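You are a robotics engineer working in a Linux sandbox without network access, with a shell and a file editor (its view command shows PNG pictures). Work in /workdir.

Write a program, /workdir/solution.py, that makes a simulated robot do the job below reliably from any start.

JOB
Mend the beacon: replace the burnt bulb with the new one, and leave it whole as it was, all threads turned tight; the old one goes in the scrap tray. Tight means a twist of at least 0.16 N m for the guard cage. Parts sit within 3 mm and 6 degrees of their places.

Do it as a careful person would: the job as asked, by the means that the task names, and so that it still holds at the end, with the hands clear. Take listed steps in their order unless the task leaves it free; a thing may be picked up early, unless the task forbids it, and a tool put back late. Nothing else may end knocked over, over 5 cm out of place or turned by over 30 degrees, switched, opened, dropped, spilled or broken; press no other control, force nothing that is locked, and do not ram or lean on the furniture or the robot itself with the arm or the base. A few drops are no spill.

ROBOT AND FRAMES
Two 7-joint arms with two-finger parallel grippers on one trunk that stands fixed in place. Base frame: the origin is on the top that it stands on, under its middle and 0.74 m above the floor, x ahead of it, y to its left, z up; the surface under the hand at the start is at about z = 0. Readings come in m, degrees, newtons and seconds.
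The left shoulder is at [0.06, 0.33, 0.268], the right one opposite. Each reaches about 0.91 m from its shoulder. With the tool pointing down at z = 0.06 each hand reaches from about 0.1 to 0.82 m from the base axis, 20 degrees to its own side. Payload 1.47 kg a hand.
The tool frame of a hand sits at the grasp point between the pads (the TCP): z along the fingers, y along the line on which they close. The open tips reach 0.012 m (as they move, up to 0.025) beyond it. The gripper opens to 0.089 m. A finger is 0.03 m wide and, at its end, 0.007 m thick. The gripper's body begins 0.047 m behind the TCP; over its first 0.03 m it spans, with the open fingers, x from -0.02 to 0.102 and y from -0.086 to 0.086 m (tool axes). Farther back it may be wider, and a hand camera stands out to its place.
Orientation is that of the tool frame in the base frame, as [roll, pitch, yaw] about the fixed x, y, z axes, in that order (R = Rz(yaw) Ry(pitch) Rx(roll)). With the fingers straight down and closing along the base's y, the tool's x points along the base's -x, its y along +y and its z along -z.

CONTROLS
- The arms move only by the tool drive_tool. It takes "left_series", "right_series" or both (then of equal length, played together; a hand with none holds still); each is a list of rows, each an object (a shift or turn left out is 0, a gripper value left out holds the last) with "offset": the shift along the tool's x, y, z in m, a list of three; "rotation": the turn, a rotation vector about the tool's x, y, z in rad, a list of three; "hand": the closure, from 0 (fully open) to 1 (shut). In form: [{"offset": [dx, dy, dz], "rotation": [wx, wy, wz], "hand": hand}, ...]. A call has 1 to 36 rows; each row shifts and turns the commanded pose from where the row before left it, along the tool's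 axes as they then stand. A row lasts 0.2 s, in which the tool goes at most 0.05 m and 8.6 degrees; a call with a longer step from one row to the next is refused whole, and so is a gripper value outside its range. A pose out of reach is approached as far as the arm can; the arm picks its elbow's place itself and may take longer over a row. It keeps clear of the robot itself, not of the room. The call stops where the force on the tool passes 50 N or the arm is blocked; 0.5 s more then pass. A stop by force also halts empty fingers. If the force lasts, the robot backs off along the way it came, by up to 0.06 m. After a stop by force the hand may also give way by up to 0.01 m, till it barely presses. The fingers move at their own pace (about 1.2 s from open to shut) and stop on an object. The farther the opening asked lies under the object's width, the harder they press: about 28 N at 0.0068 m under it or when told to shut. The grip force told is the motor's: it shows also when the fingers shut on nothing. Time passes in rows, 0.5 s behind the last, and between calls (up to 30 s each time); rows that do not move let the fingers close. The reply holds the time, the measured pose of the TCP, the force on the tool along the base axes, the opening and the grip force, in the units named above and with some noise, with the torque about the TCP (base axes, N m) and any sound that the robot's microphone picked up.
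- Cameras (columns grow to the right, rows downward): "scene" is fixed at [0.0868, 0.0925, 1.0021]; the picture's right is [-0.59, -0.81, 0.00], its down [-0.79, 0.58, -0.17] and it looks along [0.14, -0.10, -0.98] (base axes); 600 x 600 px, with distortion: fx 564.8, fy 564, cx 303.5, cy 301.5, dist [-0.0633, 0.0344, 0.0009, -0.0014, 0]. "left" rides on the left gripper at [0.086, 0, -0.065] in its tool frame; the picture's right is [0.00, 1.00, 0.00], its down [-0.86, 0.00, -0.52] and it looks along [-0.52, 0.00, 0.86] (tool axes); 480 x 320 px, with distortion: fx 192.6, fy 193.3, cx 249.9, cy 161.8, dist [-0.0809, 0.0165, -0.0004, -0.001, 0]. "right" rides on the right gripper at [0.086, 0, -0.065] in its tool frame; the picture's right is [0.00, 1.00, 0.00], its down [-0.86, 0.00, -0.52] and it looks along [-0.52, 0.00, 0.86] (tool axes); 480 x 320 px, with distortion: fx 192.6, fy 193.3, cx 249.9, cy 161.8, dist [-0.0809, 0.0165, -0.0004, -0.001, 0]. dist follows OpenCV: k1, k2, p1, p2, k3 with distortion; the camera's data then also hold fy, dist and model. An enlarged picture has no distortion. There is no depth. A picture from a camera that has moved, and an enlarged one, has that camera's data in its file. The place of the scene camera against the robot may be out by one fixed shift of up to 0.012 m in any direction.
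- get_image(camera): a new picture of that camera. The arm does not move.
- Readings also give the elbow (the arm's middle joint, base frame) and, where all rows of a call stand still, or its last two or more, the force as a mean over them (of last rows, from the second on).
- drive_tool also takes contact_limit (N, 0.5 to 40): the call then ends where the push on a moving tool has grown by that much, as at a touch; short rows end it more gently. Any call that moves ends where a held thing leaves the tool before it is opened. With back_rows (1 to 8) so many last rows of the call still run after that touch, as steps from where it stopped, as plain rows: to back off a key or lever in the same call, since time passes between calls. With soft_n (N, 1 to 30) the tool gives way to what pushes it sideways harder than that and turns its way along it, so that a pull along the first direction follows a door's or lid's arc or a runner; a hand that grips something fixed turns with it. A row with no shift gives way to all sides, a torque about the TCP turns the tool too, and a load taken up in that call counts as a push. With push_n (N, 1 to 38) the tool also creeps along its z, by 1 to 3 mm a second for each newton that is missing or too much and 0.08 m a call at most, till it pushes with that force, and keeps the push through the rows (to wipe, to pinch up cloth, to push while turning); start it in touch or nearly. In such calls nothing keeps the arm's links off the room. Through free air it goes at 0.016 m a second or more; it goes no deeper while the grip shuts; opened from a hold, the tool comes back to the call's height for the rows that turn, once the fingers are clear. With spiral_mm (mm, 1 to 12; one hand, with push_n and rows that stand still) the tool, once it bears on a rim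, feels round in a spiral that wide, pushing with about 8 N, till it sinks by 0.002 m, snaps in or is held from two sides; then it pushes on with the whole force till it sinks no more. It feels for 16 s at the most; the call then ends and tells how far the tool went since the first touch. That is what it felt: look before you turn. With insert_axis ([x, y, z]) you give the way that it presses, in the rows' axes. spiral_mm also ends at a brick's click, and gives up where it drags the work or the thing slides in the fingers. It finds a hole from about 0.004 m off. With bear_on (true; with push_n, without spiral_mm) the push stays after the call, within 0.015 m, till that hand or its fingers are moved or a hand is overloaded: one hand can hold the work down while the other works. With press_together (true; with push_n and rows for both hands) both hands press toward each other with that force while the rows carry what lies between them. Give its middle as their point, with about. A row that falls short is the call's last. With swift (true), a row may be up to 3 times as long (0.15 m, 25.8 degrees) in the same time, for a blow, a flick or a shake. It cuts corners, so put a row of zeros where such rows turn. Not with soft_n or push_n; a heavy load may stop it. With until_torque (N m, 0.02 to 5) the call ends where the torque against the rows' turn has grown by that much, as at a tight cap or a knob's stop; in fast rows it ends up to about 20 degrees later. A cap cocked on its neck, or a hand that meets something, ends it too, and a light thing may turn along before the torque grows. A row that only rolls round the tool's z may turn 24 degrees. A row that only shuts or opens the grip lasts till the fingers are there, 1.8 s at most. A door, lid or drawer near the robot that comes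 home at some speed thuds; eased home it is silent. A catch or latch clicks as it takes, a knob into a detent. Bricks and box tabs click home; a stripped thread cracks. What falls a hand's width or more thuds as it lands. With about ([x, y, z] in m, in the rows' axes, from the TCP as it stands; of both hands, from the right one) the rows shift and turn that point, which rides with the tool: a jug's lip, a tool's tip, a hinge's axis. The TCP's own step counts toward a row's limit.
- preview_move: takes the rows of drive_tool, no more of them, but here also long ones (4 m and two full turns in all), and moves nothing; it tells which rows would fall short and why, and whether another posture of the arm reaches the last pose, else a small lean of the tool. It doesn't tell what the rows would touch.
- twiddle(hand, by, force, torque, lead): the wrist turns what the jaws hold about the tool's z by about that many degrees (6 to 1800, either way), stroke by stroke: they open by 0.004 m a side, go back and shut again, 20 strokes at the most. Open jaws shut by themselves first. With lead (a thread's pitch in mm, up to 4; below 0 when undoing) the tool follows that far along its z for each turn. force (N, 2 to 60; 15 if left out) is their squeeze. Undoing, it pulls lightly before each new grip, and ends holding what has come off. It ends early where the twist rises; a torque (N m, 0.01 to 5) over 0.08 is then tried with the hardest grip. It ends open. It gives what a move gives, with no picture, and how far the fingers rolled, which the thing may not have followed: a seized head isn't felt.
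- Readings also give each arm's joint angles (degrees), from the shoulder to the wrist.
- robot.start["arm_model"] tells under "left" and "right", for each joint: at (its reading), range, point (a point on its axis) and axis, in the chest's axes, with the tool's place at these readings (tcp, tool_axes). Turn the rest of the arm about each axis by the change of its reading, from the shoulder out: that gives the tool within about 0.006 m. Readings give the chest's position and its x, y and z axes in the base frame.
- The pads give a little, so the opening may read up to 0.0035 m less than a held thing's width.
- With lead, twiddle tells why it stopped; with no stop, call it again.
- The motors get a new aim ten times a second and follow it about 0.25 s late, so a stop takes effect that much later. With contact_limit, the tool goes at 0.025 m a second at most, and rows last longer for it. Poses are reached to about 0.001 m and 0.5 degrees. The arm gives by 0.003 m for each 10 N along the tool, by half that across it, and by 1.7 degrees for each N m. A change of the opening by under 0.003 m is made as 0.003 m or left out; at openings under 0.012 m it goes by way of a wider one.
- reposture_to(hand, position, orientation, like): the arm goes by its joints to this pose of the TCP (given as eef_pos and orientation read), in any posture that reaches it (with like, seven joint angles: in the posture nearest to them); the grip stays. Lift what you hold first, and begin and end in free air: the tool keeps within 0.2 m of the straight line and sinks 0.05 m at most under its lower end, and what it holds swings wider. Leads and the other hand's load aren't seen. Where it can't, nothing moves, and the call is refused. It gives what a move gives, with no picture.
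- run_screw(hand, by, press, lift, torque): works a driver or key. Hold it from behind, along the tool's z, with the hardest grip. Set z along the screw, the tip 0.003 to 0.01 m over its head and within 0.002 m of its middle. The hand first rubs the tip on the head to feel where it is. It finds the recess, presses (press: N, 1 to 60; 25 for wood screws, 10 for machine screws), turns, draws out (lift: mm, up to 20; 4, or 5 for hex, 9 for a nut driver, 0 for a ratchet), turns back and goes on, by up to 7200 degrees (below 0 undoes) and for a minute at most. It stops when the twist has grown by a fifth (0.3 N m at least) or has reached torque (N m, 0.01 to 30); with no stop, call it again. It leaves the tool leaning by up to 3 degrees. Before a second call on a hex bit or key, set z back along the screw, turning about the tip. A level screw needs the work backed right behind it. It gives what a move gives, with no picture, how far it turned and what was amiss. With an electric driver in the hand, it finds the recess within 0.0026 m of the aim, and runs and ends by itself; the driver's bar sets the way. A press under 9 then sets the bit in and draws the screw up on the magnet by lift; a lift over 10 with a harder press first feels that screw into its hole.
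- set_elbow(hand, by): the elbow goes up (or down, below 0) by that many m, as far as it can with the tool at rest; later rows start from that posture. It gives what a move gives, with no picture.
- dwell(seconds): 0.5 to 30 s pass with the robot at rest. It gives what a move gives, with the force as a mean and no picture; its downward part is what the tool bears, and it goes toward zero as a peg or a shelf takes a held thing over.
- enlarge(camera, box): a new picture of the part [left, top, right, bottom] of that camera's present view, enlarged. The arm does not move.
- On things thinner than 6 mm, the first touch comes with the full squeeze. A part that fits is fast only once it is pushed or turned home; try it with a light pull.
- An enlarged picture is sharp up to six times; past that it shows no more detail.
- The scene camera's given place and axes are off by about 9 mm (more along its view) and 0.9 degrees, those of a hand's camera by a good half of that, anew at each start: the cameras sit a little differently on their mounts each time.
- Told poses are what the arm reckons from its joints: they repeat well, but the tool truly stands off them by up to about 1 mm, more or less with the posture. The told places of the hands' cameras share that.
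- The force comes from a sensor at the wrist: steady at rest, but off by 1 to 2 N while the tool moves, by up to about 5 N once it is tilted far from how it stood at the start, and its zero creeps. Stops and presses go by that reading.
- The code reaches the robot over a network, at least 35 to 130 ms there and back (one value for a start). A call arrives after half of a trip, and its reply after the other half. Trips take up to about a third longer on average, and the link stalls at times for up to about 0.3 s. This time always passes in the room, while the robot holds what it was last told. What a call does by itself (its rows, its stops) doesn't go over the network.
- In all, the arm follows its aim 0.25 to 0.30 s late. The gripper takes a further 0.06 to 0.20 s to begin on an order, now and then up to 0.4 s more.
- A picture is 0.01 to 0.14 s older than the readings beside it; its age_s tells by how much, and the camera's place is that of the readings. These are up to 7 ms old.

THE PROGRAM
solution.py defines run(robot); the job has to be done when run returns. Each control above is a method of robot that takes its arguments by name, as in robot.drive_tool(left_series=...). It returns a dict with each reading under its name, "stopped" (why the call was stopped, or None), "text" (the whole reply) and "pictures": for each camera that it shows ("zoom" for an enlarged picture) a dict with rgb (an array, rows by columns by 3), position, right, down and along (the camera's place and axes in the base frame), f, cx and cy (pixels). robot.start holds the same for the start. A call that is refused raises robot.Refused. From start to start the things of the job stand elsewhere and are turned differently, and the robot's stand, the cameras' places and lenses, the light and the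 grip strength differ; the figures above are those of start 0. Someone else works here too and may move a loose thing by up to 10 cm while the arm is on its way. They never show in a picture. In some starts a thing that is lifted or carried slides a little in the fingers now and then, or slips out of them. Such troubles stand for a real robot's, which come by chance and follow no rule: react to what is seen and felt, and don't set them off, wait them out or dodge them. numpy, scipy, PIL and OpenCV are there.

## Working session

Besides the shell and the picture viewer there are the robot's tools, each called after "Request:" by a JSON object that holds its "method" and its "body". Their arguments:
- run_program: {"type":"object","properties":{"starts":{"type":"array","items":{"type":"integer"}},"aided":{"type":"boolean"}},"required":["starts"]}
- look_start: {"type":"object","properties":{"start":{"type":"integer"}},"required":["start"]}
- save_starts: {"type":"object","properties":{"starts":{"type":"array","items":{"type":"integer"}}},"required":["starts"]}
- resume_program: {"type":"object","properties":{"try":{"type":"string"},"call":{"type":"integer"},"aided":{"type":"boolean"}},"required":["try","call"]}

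Start 0 reads:
t: 0.0
left_eef_pos: [0.3894, 0.2499, 0.4074]
left_orientation: [180.0, 0.1, -180.0]
left_wrist_force: [0.0, 0.0, 0.0]
left_wrist_torque: [0.0, 0.0, 0.0]
left_gripper_width: 0.0888
left_grip_force: 0.1
left_joint angles: [77.4, -37.8, -39.9, 109.8, -23.6, 100.1, -140.4]
left_elbow: [0.061, 0.481, 0.5242]
right_eef_pos: [0.3724, -0.1226, 0.4048]
right_orientation: [180.0, 0.1, -180.0]
right_wrist_force: [0.0, 0.0, 0.0]
right_wrist_torque: [0.0, 0.0, 0.0]
right_gripper_width: 0.0888
right_grip_force: 0.0
right_joint angles: [55.7, -19.1, -17.2, 106.1, -5.6, 92.1, -140.8]
right_elbow: [0.0449, -0.3789, 0.561]
chest position: [0.0, -0.0, 0.268]
chest axes: [[1.0, -0.0002, 0.0], [0.0002, 1.0, 0.0], [0.0, 0.0, 1.0]]
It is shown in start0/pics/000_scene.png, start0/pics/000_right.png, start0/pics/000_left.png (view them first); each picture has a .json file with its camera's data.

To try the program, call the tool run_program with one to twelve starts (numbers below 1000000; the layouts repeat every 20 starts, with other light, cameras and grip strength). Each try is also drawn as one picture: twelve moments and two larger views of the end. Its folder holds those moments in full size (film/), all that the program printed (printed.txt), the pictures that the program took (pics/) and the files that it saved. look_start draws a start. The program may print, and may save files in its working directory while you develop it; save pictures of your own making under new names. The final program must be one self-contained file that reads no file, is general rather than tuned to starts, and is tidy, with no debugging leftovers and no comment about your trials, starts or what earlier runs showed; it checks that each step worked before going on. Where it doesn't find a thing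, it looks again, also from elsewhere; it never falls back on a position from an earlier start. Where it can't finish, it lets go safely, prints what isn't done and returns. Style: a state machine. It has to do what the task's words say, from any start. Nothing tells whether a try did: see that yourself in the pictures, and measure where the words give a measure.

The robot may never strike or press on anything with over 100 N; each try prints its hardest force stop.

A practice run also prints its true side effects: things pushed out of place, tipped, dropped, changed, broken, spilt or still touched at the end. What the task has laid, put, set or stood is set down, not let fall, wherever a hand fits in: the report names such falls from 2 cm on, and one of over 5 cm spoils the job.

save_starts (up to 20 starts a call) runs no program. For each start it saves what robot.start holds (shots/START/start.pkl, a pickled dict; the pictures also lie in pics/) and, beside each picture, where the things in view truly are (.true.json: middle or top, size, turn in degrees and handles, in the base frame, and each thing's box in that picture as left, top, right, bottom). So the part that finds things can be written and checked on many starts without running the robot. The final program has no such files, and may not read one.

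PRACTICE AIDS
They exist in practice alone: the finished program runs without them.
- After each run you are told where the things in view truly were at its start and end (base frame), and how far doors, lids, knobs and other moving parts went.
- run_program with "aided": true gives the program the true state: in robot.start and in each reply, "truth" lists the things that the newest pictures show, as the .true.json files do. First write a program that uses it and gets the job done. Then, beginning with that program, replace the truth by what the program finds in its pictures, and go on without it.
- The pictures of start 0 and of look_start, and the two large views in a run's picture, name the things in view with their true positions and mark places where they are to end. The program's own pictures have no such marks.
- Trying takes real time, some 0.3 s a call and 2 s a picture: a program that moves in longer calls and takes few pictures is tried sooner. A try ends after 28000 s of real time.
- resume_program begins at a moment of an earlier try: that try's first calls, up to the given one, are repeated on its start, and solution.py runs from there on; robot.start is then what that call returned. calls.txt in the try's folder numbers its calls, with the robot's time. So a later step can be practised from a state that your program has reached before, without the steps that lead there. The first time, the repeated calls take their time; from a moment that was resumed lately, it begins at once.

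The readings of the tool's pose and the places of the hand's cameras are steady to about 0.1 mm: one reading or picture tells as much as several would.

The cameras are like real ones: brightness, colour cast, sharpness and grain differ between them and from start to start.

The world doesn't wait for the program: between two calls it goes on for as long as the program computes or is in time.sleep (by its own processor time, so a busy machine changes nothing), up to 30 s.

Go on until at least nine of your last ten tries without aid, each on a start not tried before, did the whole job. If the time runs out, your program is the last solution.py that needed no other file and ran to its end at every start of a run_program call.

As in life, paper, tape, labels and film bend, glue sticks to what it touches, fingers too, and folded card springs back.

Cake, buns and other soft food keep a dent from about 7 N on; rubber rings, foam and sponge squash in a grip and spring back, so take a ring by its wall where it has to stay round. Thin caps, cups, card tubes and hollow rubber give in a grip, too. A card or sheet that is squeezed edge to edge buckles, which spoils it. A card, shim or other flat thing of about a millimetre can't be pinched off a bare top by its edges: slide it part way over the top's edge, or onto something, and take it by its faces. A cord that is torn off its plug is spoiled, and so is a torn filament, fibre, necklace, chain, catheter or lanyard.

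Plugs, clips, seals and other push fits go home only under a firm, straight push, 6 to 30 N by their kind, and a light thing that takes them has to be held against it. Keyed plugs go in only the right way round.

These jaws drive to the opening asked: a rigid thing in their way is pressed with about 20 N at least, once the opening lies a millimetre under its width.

```bash
cd /workdir && ls -laR . | head -50 && cat start0/pics/*.json && nproc && free -g && python3 -c "import numpy, scipy, cv2, PIL; print(numpy.__version__, scipy.__version__, cv2.__version__, PIL.__version__)"
```

```text
.:
total 16
drwxr-xr-x  4 agent agent 4096 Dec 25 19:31 .
drwxr-xr-x 22 root  root  4096 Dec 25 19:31 ..
drwxr-xr-x  2 agent agent 4096 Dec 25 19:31 pics
drwxr-xr-x  3 agent agent 4096 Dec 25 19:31 start0

./pics:
total 8
drwxr-xr-x 2 agent agent 4096 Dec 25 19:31 .
drwxr-xr-x 4 agent agent 4096 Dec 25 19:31 ..

./start0:
total 12
drwxr-xr-x 3 agent agent 4096 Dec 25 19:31 .
drwxr-xr-x 4 agent agent 4096 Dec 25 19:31 ..
drwxr-xr-x 2 agent agent 4096 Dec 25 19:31 pics

./start0/pics:
total 964
drwxr-xr-x 2 agent agent   4096 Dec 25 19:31 .
drwxr-xr-x 3 agent agent   4096 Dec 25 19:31 ..
-rw-r--r-- 1 agent agent    273 Jan  1  1970 000_left.json
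-rw-r--r-- 1 agent agent 222090 Jan  1  1970 000_left.png
-rw-r--r-- 1 agent agent    275 Jan  1  1970 000_right.json
-rw-r--r-- 1 agent agent 219673 Jan  1  1970 000_right.png
-rw-r--r-- 1 agent agent    274 Jan  1  1970 000_scene.json
-rw-r--r-- 1 agent agent 518343 Jan  1  1970 000_scene.png
{"position": [0.3029, 0.2504, 0.4722], "right": [-0.0009, 1.0, 0.001], "down": [0.8558, 0.0003, 0.5172], "along": [0.5172, 0.0014, -0.8558], "f": 192.6, "cx": 249.9, "cy": 161.8, "fy": 193.3, "dist": [-0.0809, 0.0165, -0.0004, -0.001, 0], "model": "radial", "age_s": 0.073}{"position": [0.2857, -0.1222, 0.4688], "right": [-0.0004, 1.0, 0.0002], "down": [0.8556, 0.0002, 0.5176], "along": [0.5176, 0.0003, -0.8556], "f": 192.6, "cx": 249.9, "cy": 161.8, "fy": 193.3, "dist": [-0.0809, 0.0165, -0.0004, -0.001, 0], "model": "radial", "age_s": 0.086}{"position": [0.0868, 0.0925, 1.0021], "right": [-0.591, -0.8067, 0.0], "down": [-0.7944, 0.582, -0.1736], "along": [0.14, -0.1026, -0.9848], "f": 564.8, "cx": 303.5, "cy": 301.5, "fy": 564.0, "dist": [-0.0633, 0.0344, 0.0009, -0.0014, 0], "model": "radial", "age_s": 0.102}2
               total        used        free      shared  buff/cache   available
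Mem:               3           0           3           0           0           3
Swap:              0           0           0
2.3.5 1.16.1 4.12.0 12.3.0
```

View /workdir/start0/pics/000_scene.png

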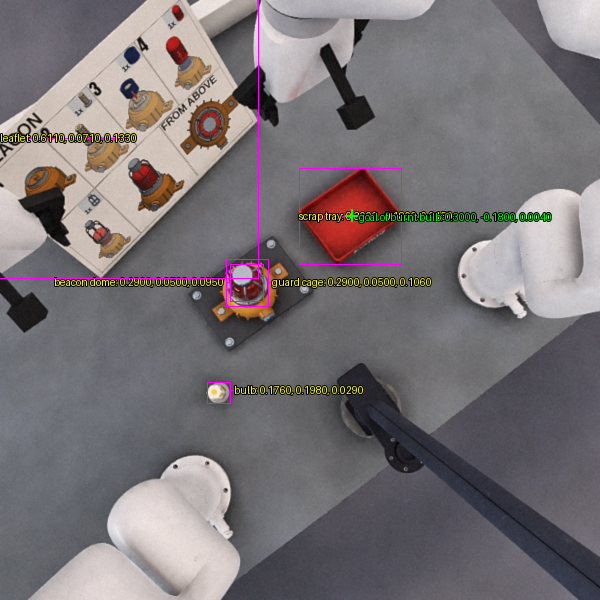

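View /workdir/start0/pics/000_right.png

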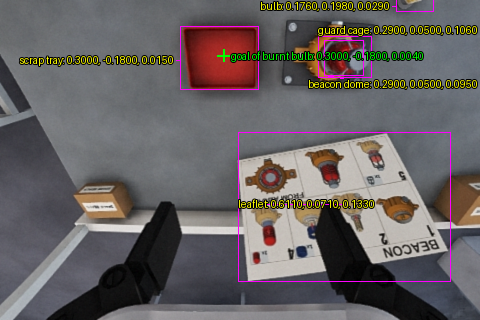

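View /workdir/start0/pics/000_left.png

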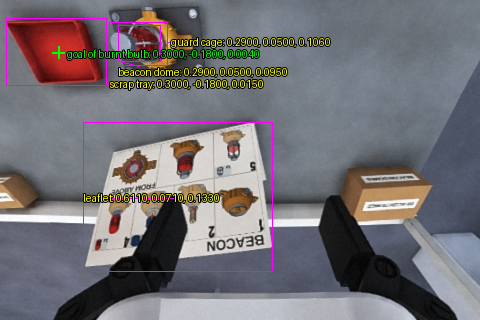

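Request:
{"method": "save_starts", "body": {"starts": [0,1,2,3,4,5,6,7,8,9,10,11,12,13,14,15,16,17,18,19]}}

```text
shots/0: start.pkl, pics/000_scene.true.json, pics/000_right.true.json, pics/000_left.true.json
shots/1: start.pkl, pics/000_scene.true.json, pics/000_right.true.json, pics/000_left.true.json
shots/2: start.pkl, pics/000_scene.true.json, pics/000_right.true.json, pics/000_left.true.json
shots/3: start.pkl, pics/000_scene.true.json, pics/000_right.true.json, pics/000_left.true.json
shots/4: start.pkl, pics/000_scene.true.json, pics/000_right.true.json, pics/000_left.true.json
shots/5: start.pkl, pics/000_scene.true.json, pics/000_right.true.json, pics/000_left.true.json
shots/6: start.pkl, pics/000_scene.true.json, pics/000_right.true.json, pics/000_left.true.json
shots/7: start.pkl, pics/000_scene.true.json, pics/000_right.true.json, pics/000_left.true.json
shots/8: start.pkl, pics/000_scene.true.json, pics/000_right.true.json, pics/000_left.true.json
shots/9: start.pkl, pics/000_scene.true.json, pics/000_right.true.json, pics/000_left.true.json
shots/10: start.pkl, pics/000_scene.true.json, pics/000_right.true.json, pics/000_left.true.json
shots/11: start.pkl, pics/000_scene.true.json, pics/000_right.true.json, pics/000_left.true.json
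shots/12: start.pkl, pics/000_scene.true.json, pics/000_right.true.json, pics/000_left.true.json
shots/13: start.pkl, pics/000_scene.true.json, pics/000_right.true.json, pics/000_left.true.json
shots/14: start.pkl, pics/000_scene.true.json, pics/000_right.true.json, pics/000_left.true.json
shots/15: start.pkl, pics/000_scene.true.json, pics/000_right.true.json, pics/000_left.true.json
shots/16: start.pkl, pics/000_scene.true.json, pics/000_right.true.json, pics/000_left.true.json
shots/17: start.pkl, pics/000_scene.true.json, pics/000_right.true.json, pics/000_left.true.json
shots/18: start.pkl, pics/000_scene.true.json, pics/000_right.true.json, pics/000_left.true.json
shots/19: start.pkl, pics/000_scene.true.json, pics/000_right.true.json, pics/000_left.true.json
```

Request:
{"method": "look_start", "body": {"start": 1}}

```text
t: 0.0
left_eef_pos: [0.3441, 0.1879, 0.4009]
left_orientation: [-179.9, 0.0, -179.9]
left_wrist_force: [0.0, 0.0, 0.0]
left_wrist_torque: [0.0, 0.0, 0.0]
left_gripper_width: 0.0888
left_grip_force: 0.2
left_joint angles: [68.0, -34.3, -26.9, 114.9, -14.8, 96.1, -136.3]
left_elbow: [0.035, 0.456, 0.537]
right_eef_pos: [0.3732, -0.121, 0.3416]
right_orientation: [179.9, 0.1, 179.8]
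right_wrist_force: [0.0, 0.0, 0.0]
right_wrist_torque: [0.0, 0.0, 0.0]
right_gripper_width: 0.0888
right_grip_force: 0.0
right_joint angles: [55.7, -21.1, -17.9, 118.1, -6.4, 81.9, -140.0]
right_elbow: [0.0399, -0.3878, 0.5591]
chest position: [-0.0001, -0.0001, 0.268]
chest axes: [[1.0, -0.0002, 0.0], [0.0002, 1.0, 0.0], [0.0, 0.0, 1.0]]
pictures: runs/002_start1/pics/000_scene.png, runs/002_start1/pics/000_right.png, runs/002_start1/pics/000_left.png
```

```bash
cd /workdir && cat shots/0/pics/000_scene.true.json; echo; cat shots/0/pics/000_right.true.json; echo; python3 -c "
import pickle
d=pickle.load(open('shots/0/start.pkl','rb'))
for k,v in d.items():
    if k=='pictures':
        for c,p in v.items(): print(c,{a:(b if a!='rgb' else b.shape) for a,b in p.items()})
    else: print(k,repr(v))
"
python3 -c "
import json
for s in range(20):
    t=json.load(open(f'shots/{s}/pics/000_scene.true.json'))
    print(s,t)
" | cut -c1-1200 | head -5
```

```text
{"time_s": 0.0, "things": [{"name": "bulb", "centre": [0.176, 0.198, 0.029], "size": [0.038, 0.038, 0.058], "yaw": 89.0, "tilt": 0, "foot_top_z": [0.0, 0.058], "box": [207, 382, 230, 403]}, {"name": "beacon dome", "centre": [0.29, 0.05, 0.095], "size": [0.051, 0.051, 0.074], "yaw": -90.0, "tilt": 0, "foot_top_z": [0.058, 0.132], "box": [230, 264, 263, 301]}, {"name": "guard cage", "centre": [0.29, 0.05, 0.106], "size": [0.068, 0.068, 0.096], "yaw": -90.0, "tilt": 0, "foot_top_z": [0.058, 0.154], "box": [226, 259, 268, 306]}, {"name": "scrap tray", "top": [0.3, -0.18, 0.004], "size": [0.138, 0.108], "yaw": -90.0}, {"name": "scrap tray", "centre": [0.3, -0.18, 0.015], "size": [0.15, 0.12, 0.03], "yaw": -90.0, "tilt": 0, "foot_top_z": [0.0, 0.03], "box": [299, 168, 401, 264]}, {"name": "leaflet", "centre": [0.611, 0.071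, 0.133], "size": [0.42, 0.193, 0.265], "yaw": -78.0, "tilt": 0, "foot_top_z": [0.0, 0.265], "box": [-5, -5, 258, 278]}]}
{"time_s": 0.0, "things": [{"name": "bulb", "centre": [0.176, 0.198, 0.029], "size": [0.038, 0.038, 0.058], "yaw": 89.0, "tilt": 0, "foot_top_z": [0.0, 0.058], "box": [396, -7, 433, 11]}, {"name": "beacon dome", "centre": [0.29, 0.05, 0.095], "size": [0.051, 0.051, 0.074], "yaw": -90.0, "tilt": 0, "foot_top_z": [0.058, 0.132], "box": [324, 40, 363, 75]}, {"name": "guard cage", "centre": [0.29, 0.05, 0.106], "size": [0.068, 0.068, 0.096], "yaw": -90.0, "tilt": 0, "foot_top_z": [0.058, 0.154], "box": [318, 36, 371, 77]}, {"name": "scrap tray", "top": [0.3, -0.18, 0.004], "size": [0.138, 0.108], "yaw": -90.0}, {"name": "scrap tray", "centre": [0.3, -0.18, 0.015], "size": [0.15, 0.12, 0.03], "yaw": -90.0, "tilt": 0, "foot_top_z": [0.0, 0.03], "box": [180, 26, 258, 89]}, {"name": "leaflet", "centre": [0.611, 0.071, 0.133], "size": [0.42, 0.193, 0.265], "yaw": -78.0, "tilt": 0, "foot_top_z": [0.0, 0.265], "box": [238, 132, 450, 281]}]}
stopped None
text 't: 0.0\nleft_eef_pos: [0.3894, 0.2499, 0.4074]\nleft_orientation: [180.0, 0.1, -180.0]\nleft_wrist_force: [0.0, 0.0, 0.0]\nleft_wrist_torque: [0.0, 0.0, 0.0]\nleft_gripper_width: 0.0888\nleft_grip_force: 0.1\nleft_joint angles: [77.4, -37.8, -39.9, 109.8, -23.6, 100.1, -140.4]\nleft_elbow: [0.061, 0.481, 0.5242]\nright_eef_pos: [0.3724, -0.1226, 0.4048]\nright_orientation: [180.0, 0.1, -180.0]\nright_wrist_force: [0.0, 0.0, 0.0]\nright_wrist_torque: [0.0, 0.0, 0.0]\nright_gripper_width: 0.0888\nright_grip_force: 0.0\nright_joint angles: [55.7, -19.1, -17.2, 106.1, -5.6, 92.1, -140.8]\nright_elbow: [0.0449, -0.3789, 0.561]\nchest position: [0.0, -0.0, 0.268]\nchest axes: [[1.0, -0.0002, 0.0], [0.0002, 1.0, 0.0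], [0.0, 0.0, 1.0]]'
t 0.0
left_eef_pos [0.3894, 0.2499, 0.4074]
left_orientation [180.0, 0.1, -180.0]
left_wrist_force [0.0, 0.0, 0.0]
left_wrist_torque [0.0, 0.0, 0.0]
left_gripper_width 0.0888
left_grip_force 0.1
left_joint angles [77.4, -37.8, -39.9, 109.8, -23.6, 100.1, -140.4]
left_elbow [0.061, 0.481, 0.5242]
right_eef_pos [0.3724, -0.1226, 0.4048]
right_orientation [180.0, 0.1, -180.0]
right_wrist_force [0.0, 0.0, 0.0]
right_wrist_torque [0.0, 0.0, 0.0]
right_gripper_width 0.0888
right_grip_force 0.0
right_joint angles [55.7, -19.1, -17.2, 106.1, -5.6, 92.1, -140.8]
right_elbow [0.0449, -0.3789, 0.561]
chest position [0.0, -0.0, 0.268]
chest axes [[1.0, -0.0002, 0.0], [0.0002, 1.0, 0.0], [0.0, 0.0, 1.0]]
scene {'position': array([0.0868, 0.0925, 1.0021]), 'right': array([-0.591 , -0.8067,  0.    ]), 'down': array([-0.7944,  0.582 , -0.1736]), 'along': array([ 0.14  , -0.1026, -0.9848]), 'f': 564.8, 'cx': 303.5, 'cy': 301.5, 'fy': 564.0, 'dist': array([-0.0633,  0.0344,  0.0009, -0.0014,  0.    ]), 'model': 'radial', 'age_s': 0.102, 'rgb': (600, 600, 3)}
right {'position': array([ 0.2857, -0.1222,  0.4688]), 'right': array([-4.e-04,  1.e+00,  2.e-04]), 'down': array([8.556e-01, 2.000e-04, 5.176e-01]), 'along': array([ 5.176e-01,  3.000e-04, -8.556e-01]), 'f': 192.6, 'cx': 249.9, 'cy': 161.8, 'fy': 193.3, 'dist': array([-0.0809,  0.0165, -0.0004, -0.001 ,  0.    ]), 'model': 'radial', 'age_s': 0.086, 'rgb': (320, 480, 3)}
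left {'position': array([0.3029, 0.2504, 0.4722]), 'right': array([-9.e-04,  1.e+00,  1.e-03]), 'down': array([8.558e-01, 3.000e-04, 5.172e-01]), 'along': array([ 0.5172,  0.0014, -0.8558]), 'f': 192.6, 'cx': 249.9, 'cy': 161.8, 'fy': 193.3, 'dist': array([-0.0809,  0.0165, -0.0004, -0.001 ,  0.    ]), 'model': 'radial', 'age_s': 0.073, 'rgb': (320, 480, 3)}
arm_model {'left': {'at': [77.36, -37.76, -39.87, 109.77, -23.56, 100.06, -140.44], 'range': [[-175.0, 175.0], [-116.0, 118.0], [-175.0, 175.0], [-3.0, 181.0], [-175.0, 175.0], [-95.0, 178.0], [-175.0, 175.0]], 'point': [[0.06, 0.33, 0.0], [0.06, 0.33, 0.0], [0.0207, 0.5051, 0.2317], [0.0605, 0.4814, 0.2563], [0.3306, 0.2983, 0.3863], [0.3306, 0.2983, 0.3863], [0.3892, 0.2499, 0.2893]], 'axis': [[0.0, 0.0, -1.0], [0.9758, 0.2188, 0.0], [0.134, -0.5976, -0.7905], [0.6381, 0.6624, -0.3925], [-0.7589, 0.6273, -0.175], [0.637, 0.7709, 0.0011], [-0.001, -0.0007, 1.0]], 'slides': [False, False, False, False, False, False, False], 'tcp': [0.3894, 0.25, 0.1395], 'tool_axes': [[-1.0, 0.0, -0.001], [0.0, 1.0, 0.0007], [0.001, 0.0007, -1.0]]}, 'right': {'at': [55.67, -19.13, -17.19, 106.13, -5.59, 92.15, -140.8], 'range': [[-175.0, 175.0], [-116.0, 118.0], [-175.0, 175.0], [-3.0, 181.0], [-175.0, 175.0], [-95.0, 178.0], [-175.0, 175.0]], 'point': [[0.06, -0.33, 0.0], [0.06, -0.33, 0.0], [0.0058, -0.4093, 0.2768], [0.0454, -0.3789, 0.2933], [0.3132, -0.1705, 0.3835], [0.3132, -0.1705, 0.3835], [0.3722, -0.1225, 0.2866]], 'axis': [[0.0, 0.0, 1.0], [-0.8258, 0.564, 0.0], [-0.1849, -0.2707, 0.9448], [-0.6314, 0.7694, 0.0969], [0.7748, 0.6311, 0.0384], [-0.6315, 0.7754, -0.0005], [0.0011, 0.0002, -1.0]], 'slides': [False, False, False, False, False, False, False], 'tcp': [0.3724, -0.1224, 0.1368], 'tool_axes': [[-1.0, 0.0006, -0.0011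], [0.0006, 1.0, 0.0002], [0.0011, 0.0002, -1.0]]}}
0 {'time_s': 0.0, 'things': [{'name': 'bulb', 'centre': [0.176, 0.198, 0.029], 'size': [0.038, 0.038, 0.058], 'yaw': 89.0, 'tilt': 0, 'foot_top_z': [0.0, 0.058], 'box': [207, 382, 230, 403]}, {'name': 'beacon dome', 'centre': [0.29, 0.05, 0.095], 'size': [0.051, 0.051, 0.074], 'yaw': -90.0, 'tilt': 0, 'foot_top_z': [0.058, 0.132], 'box': [230, 264, 263, 301]}, {'name': 'guard cage', 'centre': [0.29, 0.05, 0.106], 'size': [0.068, 0.068, 0.096], 'yaw': -90.0, 'tilt': 0, 'foot_top_z': [0.058, 0.154], 'box': [226, 259, 268, 306]}, {'name': 'scrap tray', 'top': [0.3, -0.18, 0.004], 'size': [0.138, 0.108], 'yaw': -90.0}, {'name': 'scrap tray', 'centre': [0.3, -0.18, 0.015], 'size': [0.15, 0.12, 0.03], 'yaw': -90.0, 'tilt': 0, 'foot_top_z': [0.0, 0.03], 'box': [299, 168, 401, 264]}, {'name': 'leaflet', 'centre': [0.611, 0.071, 0.133], 'size': [0.42, 0.193, 0.265], 'yaw': -78.0, 'tilt': 0, 'foot_top_z': [0.0, 0.265], 'box': [-5, -5, 258, 278]}]}
1 {'time_s': 0.0, 'things': [{'name': 'bulb', 'centre': [0.281, 0.296, 0.029], 'size': [0.038, 0.038, 0.058], 'yaw': -77.0, 'tilt': 0, 'foot_top_z': [0.0, 0.058], 'box': [161, 256, 183, 283]}, {'name': 'beacon dome', 'centre': [0.29, 0.05, 0.095], 'size': [0.051, 0.051, 0.074], 'yaw': -90.0, 'tilt': 0, 'foot_top_z': [0.058, 0.132], 'box': [287, 268, 317, 302]}, {'name': 'guard cage', 'centre': [0.29, 0.05, 0.106], 'size': [0.068, 0.068, 0.096], 'yaw': -90.0, 'tilt': 0, 'foot_top_z': [0.058, 0.154], 'box': [283, 260, 322, 308]}, {'name': 'scrap tray', 'top': [0.3, -0.18, 0.004], 'size': [0.138, 0.108], 'yaw': -90.0}, {'name': 'leaflet', 'centre': [0.56, -0.029, 0.133], 'size': [0.42, 0.193, 0.265], 'yaw': -79.0, 'tilt': 0, 'foot_top_z': [0.0, 0.265], 'box': [264, 71, 522, 232]}, {'name':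 'scrap tray', 'centre': [0.3, -0.18, 0.015], 'size': [0.15, 0.12, 0.03], 'yaw': -90.0, 'tilt': 0, 'foot_top_z': [0.0, 0.03], 'box': [379, 281, 475, 365]}]}
2 {'time_s': 0.0, 'things': [{'name': 'bulb', 'centre': [0.175, 0.163, 0.029], 'size': [0.038, 0.038, 0.058], 'yaw': 152.0, 'tilt': 0, 'foot_top_z': [0.0, 0.058], 'box': [303, 388, 328, 424]}, {'name': 'beacon dome', 'centre': [0.29, 0.1, 0.095], 'size': [0.051, 0.051, 0.074], 'yaw': -90.0, 'tilt': 0, 'foot_top_z': [0.058, 0.132], 'box': [274, 288, 309, 331]}, {'name': 'guard cage', 'centre': [0.29, 0.1, 0.106], 'size': [0.068, 0.068, 0.096], 'yaw': -90.0, 'tilt': 0, 'foot_top_z': [0.058, 0.154], 'box': [270, 275, 315, 339]}, {'name': 'scrap tray', 'top': [0.3, -0.13, 0.004], 'size': [0.138, 0.108], 'yaw': -90.0}, {'name': 'scrap tray', 'centre': [0.3, -0.13, 0.015], 'size': [0.15, 0.12, 0.03], 'yaw': -90.0, 'tilt': 0, 'foot_top_z': [0.0, 0.03], 'box': [332, 208, 440, 300]}, {'name': 'leaflet', 'centre': [0.521, 0.143, 0.133], 'size': [0.42, 0.193, 0.265], 'yaw': -100.0, 'tilt': 0, 'foot_top_z': [0.0, 0.265], 'box': [26, 86, 315, 374]}]}
3 {'time_s': 0.0, 'things': [{'name': 'bulb', 'centre': [0.405, -0.032, 0.029], 'size': [0.038, 0.038, 0.058], 'yaw': 116.0, 'tilt': 0, 'foot_top_z': [0.0, 0.058], 'box': [285, 232, 313, 279]}, {'name': 'beacon dome', 'centre': [0.29, -0.05, 0.095], 'size': [0.051, 0.051, 0.074], 'yaw': -90.0, 'tilt': 0, 'foot_top_z': [0.058, 0.132], 'box': [192, 223, 238, 279]}, {'name': 'guard cage', 'centre': [0.29, -0.05, 0.106], 'size': [0.068, 0.068, 0.096], 'yaw': -90.0, 'tilt': 0, 'foot_top_z': [0.058, 0.154], 'box': [187, 205, 245, 291]}, {'name': 'scrap tray', 'top': [0.3, -0.28, 0.004], 'size': [0.138, 0.108], 'yaw': -90.0}, {'name': 'scrap tray', 'centre': [0.3, -0.28, 0.015], 'size': [0.15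, 0.12, 0.03], 'yaw': -90.0, 'tilt': 0, 'foot_top_z': [0.0, 0.03], 'box': [213, 368, 356, 521]}, {'name': 'leaflet', 'centre': [0.623, -0.122, 0.133], 'size': [0.42, 0.193, 0.265], 'yaw': -85.0, 'tilt': 0, 'foot_top_z': [0.0, 0.265], 'box': [342, 13, 609, 430]}]}
4 {'time_s': 0.0, 'things': [{'name': 'bulb', 'centre': [0.241, 0.221, 0.029], 'size': [0.038, 0.038, 0.058], 'yaw': -78.0, 'tilt': 0, 'foot_top_z': [0.0, 0.058], 'box': [201, 341, 227, 366]}, {'name': 'beacon dome', 'centre': [0.34, 0.15, 0.095], 'size': [0.051, 0.051, 0.074], 'yaw': -90.0, 'tilt': 0, 'foot_top_z': [0.058, 0.132], 'box': [218, 244, 257, 288]}, {'name': 'guard cage', 'centre': [0.34, 0.15, 0.106], 'size': [0.068, 0.068, 0.096], 'yaw': -90.0, 'tilt': 0, 'foot_top_z': [0.058, 0.154], 'box': [212, 238, 263, 295]}, {'name': 'scrap tray', 'top': [0.35, -0.08, 0.004], 'size': [0.138, 0.108], 'yaw': -90.0}, {'name': 'scrap tray', 'centre': [0.35, -0.08, 0.015], 'size': [0.15, 0.12, 0.03], 'yaw': -90.0, 'tilt': 0, 'foot_top_z': [0.0, 0.03], 'box': [328, 188, 440, 285]}, {'name': 'leaflet', 'centre': [0.599, 0.175, 0.133], 'size': [0.42, 0.193, 0.265], 'yaw': -77.0, 'tilt': 0, 'foot_top_z': [0.0, 0.265], 'box': [-3, -3, 327, 246]}]}
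```

```bash
cd /workdir && mkdir -p my && python3 -c "
import pickle, numpy as np
from PIL import Image
for b in range(0,20,10):
  ims=[pickle.load(open(f'shots/{s}/start.pkl','rb'))['pictures']['scene']['rgb'] for s in range(b,b+10)]
  ims+= [np.zeros_like(ims[0])]*2
  M=np.vstack([np.hstack(ims[i*4:i*4+4]) for i in range(3)])
  Image.fromarray(M).resize((2000,1500)).save(f'my/scenes{b}.png')
"
```

```text
(no output)
```

View /workdir/my/scenes0.png

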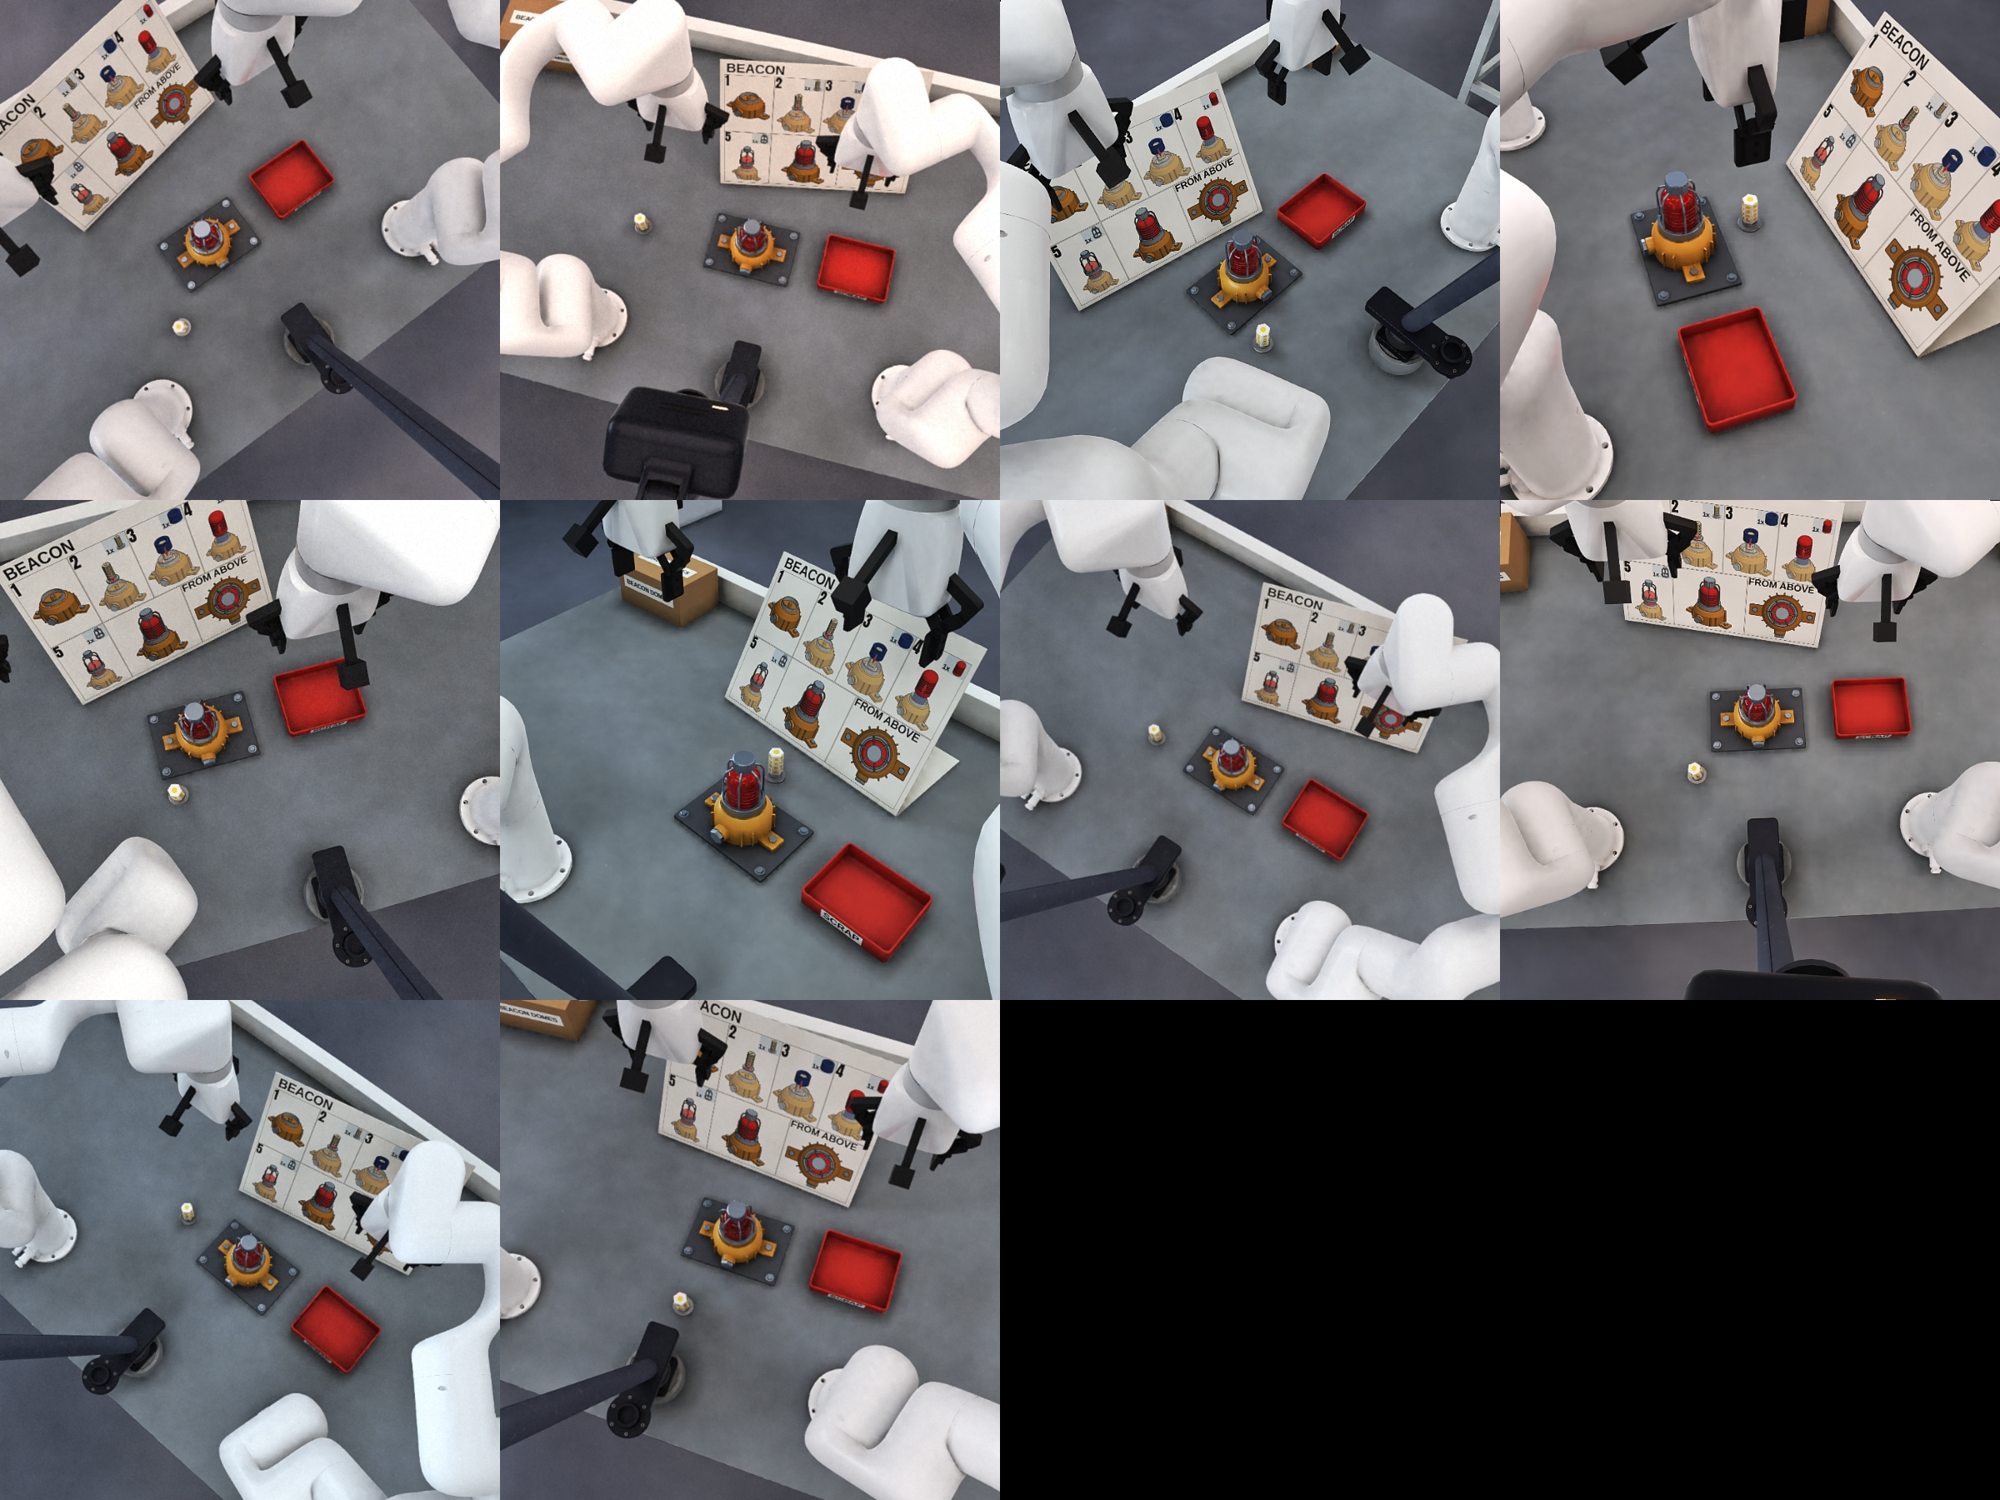

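View /workdir/my/scenes10.png

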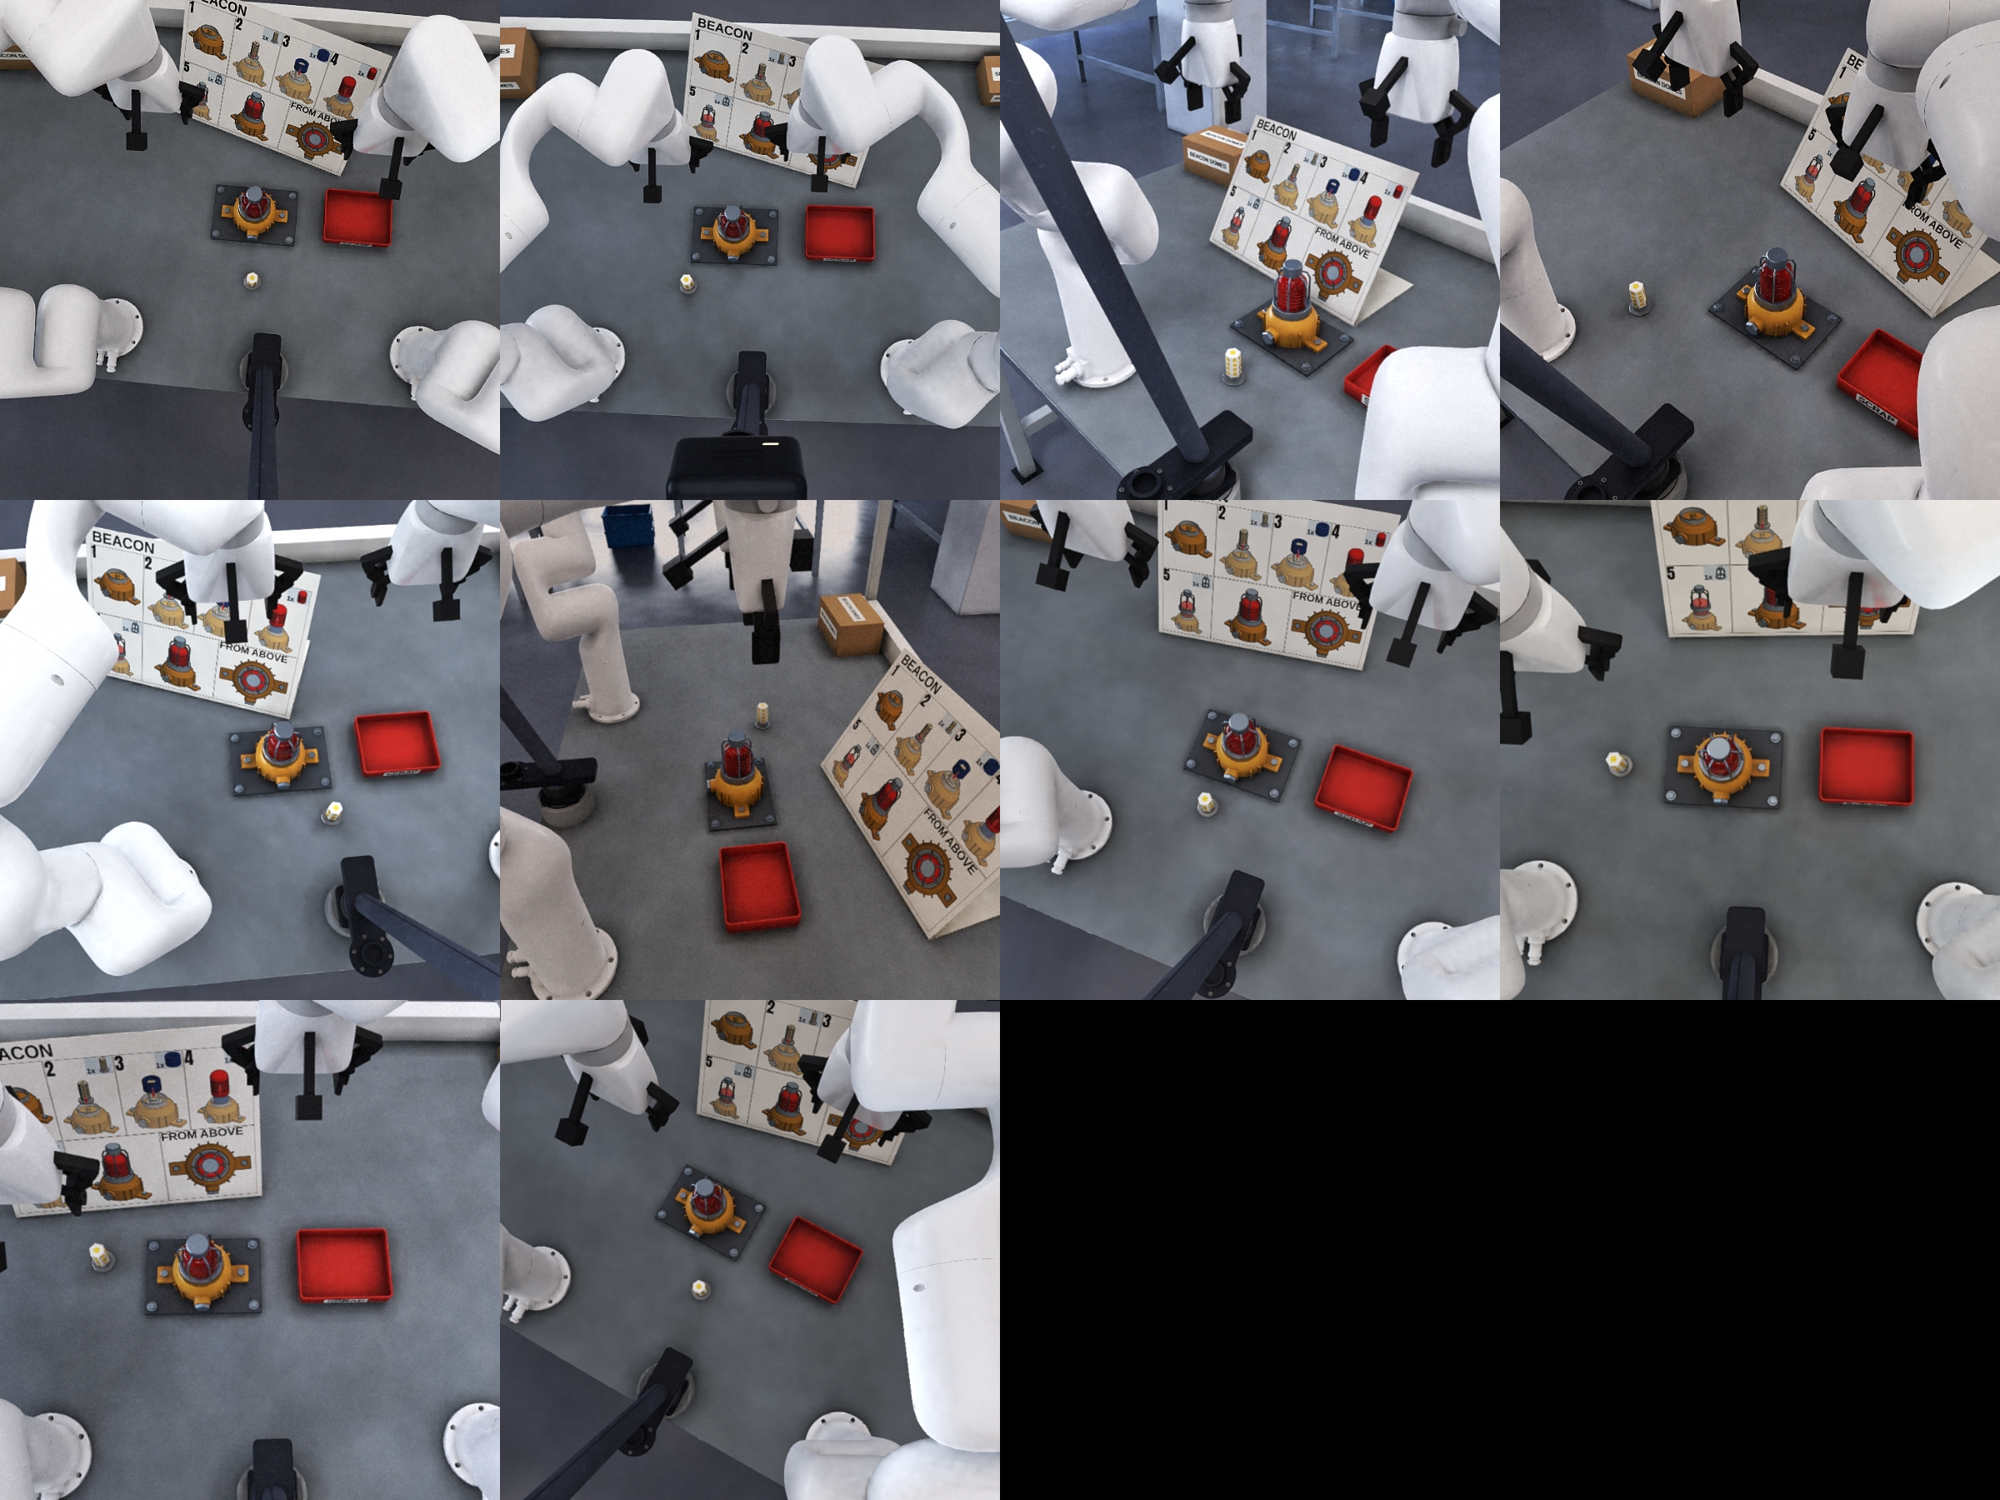

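```bash
cd /workdir && python3 -c "
import json,pickle
for s in range(20):
    T={}
    for c in ['scene','left','right']:
        for t in json.load(open(f'shots/{s}/pics/000_{c}.true.json'))['things']:
            if 'centre' in t: T[t['name']]=t
    d=pickle.load(open(f'shots/{s}/start.pkl','rb'))
    print(s,' | '.join(f\"{k[:7]} {v['centre'][:2]} {v['yaw']:.0f}\" + (f\" {v['size']}\" if s==0 or k in ('guard cage',) else '') for k,v in sorted(T.items()) if k!='beacon dome'), 'cam',d['pictures']['scene']['position'],d['pictures']['scene']['f'])
"
```

```text
0 bulb [0.176, 0.198] 89 [0.038, 0.038, 0.058] | guard c [0.29, 0.05] -90 [0.068, 0.068, 0.096] | leaflet [0.611, 0.071] -78 [0.42, 0.193, 0.265] | scrap t [0.3, -0.18] -90 [0.15, 0.12, 0.03] cam [0.0868 0.0925 1.0021] 564.8
1 bulb [0.281, 0.296] -77 | guard c [0.29, 0.05] -90 [0.068, 0.068, 0.096] | leaflet [0.56, -0.029] -79 | scrap t [0.3, -0.18] -90 cam [-0.1134 -0.0487  1.3072] 746.1
2 bulb [0.175, 0.163] 152 | guard c [0.29, 0.1] -90 [0.068, 0.068, 0.096] | leaflet [0.521, 0.143] -100 | scrap t [0.3, -0.13] -90 cam [-0.099   0.446   0.9018] 652.8
3 bulb [0.405, -0.032] 116 | guard c [0.29, -0.05] -90 [0.068, 0.068, 0.096] | leaflet [0.623, -0.122] -85 | scrap t [0.3, -0.28] -90 cam [ 0.1845 -0.6646  0.7714] 746.1
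4 bulb [0.241, 0.221] -78 | guard c [0.34, 0.15] -90 [0.068, 0.068, 0.096] | leaflet [0.599, 0.175] -77 | scrap t [0.35, -0.08] -90 cam [0.0652 0.1172 1.0129] 661.6
5 bulb [0.46, 0.185] -139 | guard c [0.34, 0.15] -90 [0.068, 0.068, 0.096] | leaflet [0.633, 0.18] -94 | scrap t [0.35, -0.08] -90 cam [-0.1372 -0.2754  0.7806] 746.1
6 bulb [0.258, 0.187] 70 | guard c [0.29, 0.0] -90 [0.068, 0.068, 0.096] | leaflet [0.588, -0.1] -75 | scrap t [0.3, -0.23] -90 cam [-0.0578 -0.253   1.322 ] 746.1
7 bulb [0.18, 0.124] -97 | guard c [0.29, 0.0] -90 [0.068, 0.068, 0.096] | leaflet [0.581, 0.05] -102 | scrap t [0.3, -0.23] -90 cam [-0.0554  0.0158  1.0321] 632.1
8 bulb [0.292, 0.124] -24 | guard c [0.29, -0.05] -90 [0.068, 0.068, 0.096] | leaflet [0.551, -0.103] -78 | scrap t [0.3, -0.28] -90 cam [-0.0328 -0.3135  1.2863] 746.1
9 bulb [0.134, 0.002] 58 | guard c [0.29, -0.05] -90 [0.068, 0.068, 0.096] | leaflet [0.539, -0.031] -94 | scrap t [0.3, -0.28] -90 cam [-0.0662 -0.1828  1.0285] 686.6
10 bulb [0.188, 0.041] 149 | guard c [0.34, 0.05] -90 [0.068, 0.068, 0.096] | leaflet [0.606, 0.032] -108 | scrap t [0.35, -0.18] -90 cam [0.0342 0.0213 1.0396] 575.2
11 bulb [0.223, 0.144] 124 | guard c [0.34, 0.05] -90 [0.068, 0.068, 0.096] | leaflet [0.613, -0.042] -106 | scrap t [0.35, -0.18] -90 cam [-0.0811  0.0042  1.3188] 746.1
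12 bulb [0.19, 0.141] 59 | guard c [0.34, 0.15] -90 [0.068, 0.068, 0.096] | leaflet [0.538, 0.286] -92 | scrap t [0.35, -0.08] -90 cam [-0.2822 -0.3822  0.7045] 717.2
13 bulb [0.208, 0.238] 135 | guard c [0.34, 0.05] -90 [0.068, 0.068, 0.096] | leaflet [0.648, 0.019] -105 | scrap t [0.35, -0.18] -90 cam [-0.1705 -0.3305  0.8439] 746.1
14 bulb [0.171, 0.014] -13 | guard c [0.29, 0.1] -90 [0.068, 0.068, 0.096] | leaflet [0.537, 0.235] -110 | scrap t [0.3, -0.13] -90 cam [-0.0854  0.1816  1.0474] 673.8
15 bulb [0.418, 0.215] -29 | guard c [0.34, 0.0] -90 [0.068, 0.068, 0.096] | scrap t [0.35, -0.23] -90 cam [ 0.2861 -0.6928  0.7267] 585.3
16 bulb [0.173, 0.122] 135 | guard c [0.29, 0.1] -90 [0.068, 0.068, 0.096] | leaflet [0.604, 0.163] -82 | scrap t [0.3, -0.13] -90 cam [-0.038  -0.0629  1.0037] 665.8
17 bulb [0.284, 0.219] -114 | guard c [0.29, 0.05] -90 [0.068, 0.068, 0.096] | leaflet [0.621, -0.045] -86 | scrap t [0.3, -0.18] -90 cam [0.1042 0.0046 0.9984] 736.8
18 bulb [0.368, 0.265] 105 | guard c [0.34, 0.1] -90 [0.068, 0.068, 0.096] | leaflet [0.562, 0.216] -85 | scrap t [0.35, -0.13] -90 cam [0.0239 0.0548 0.984 ] 746.1
19 bulb [0.192, 0.037] 63 | guard c [0.34, 0.1] -90 [0.068, 0.068, 0.096] | leaflet [0.653, 0.049] -77 | scrap t [0.35, -0.13] -90 cam [ 0.1062 -0.111   1.0156] 625.1
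```

```bash
cd /workdir && cat > solution.py <<'EOF'
from PIL import Image
def run(robot):
    T={t['name']:t for t in robot.start['truth'] } if isinstance(robot.start['truth'],list) else robot.start['truth']
    print(robot.start['truth'])
    for i,b in enumerate([[280,60,440,220],[400,100,560,260],[270,160,430,320],[380,210,540,370],[210,280,380,450],[290,280,370,360]]):
        r=robot.enlarge(camera='scene',box=b)
        p=r['pictures']['zoom']
        print({k:(v if k!='rgb' else v.shape) for k,v in p.items()})
        print(r['text'])
EOF
```

```text
(no output)
```

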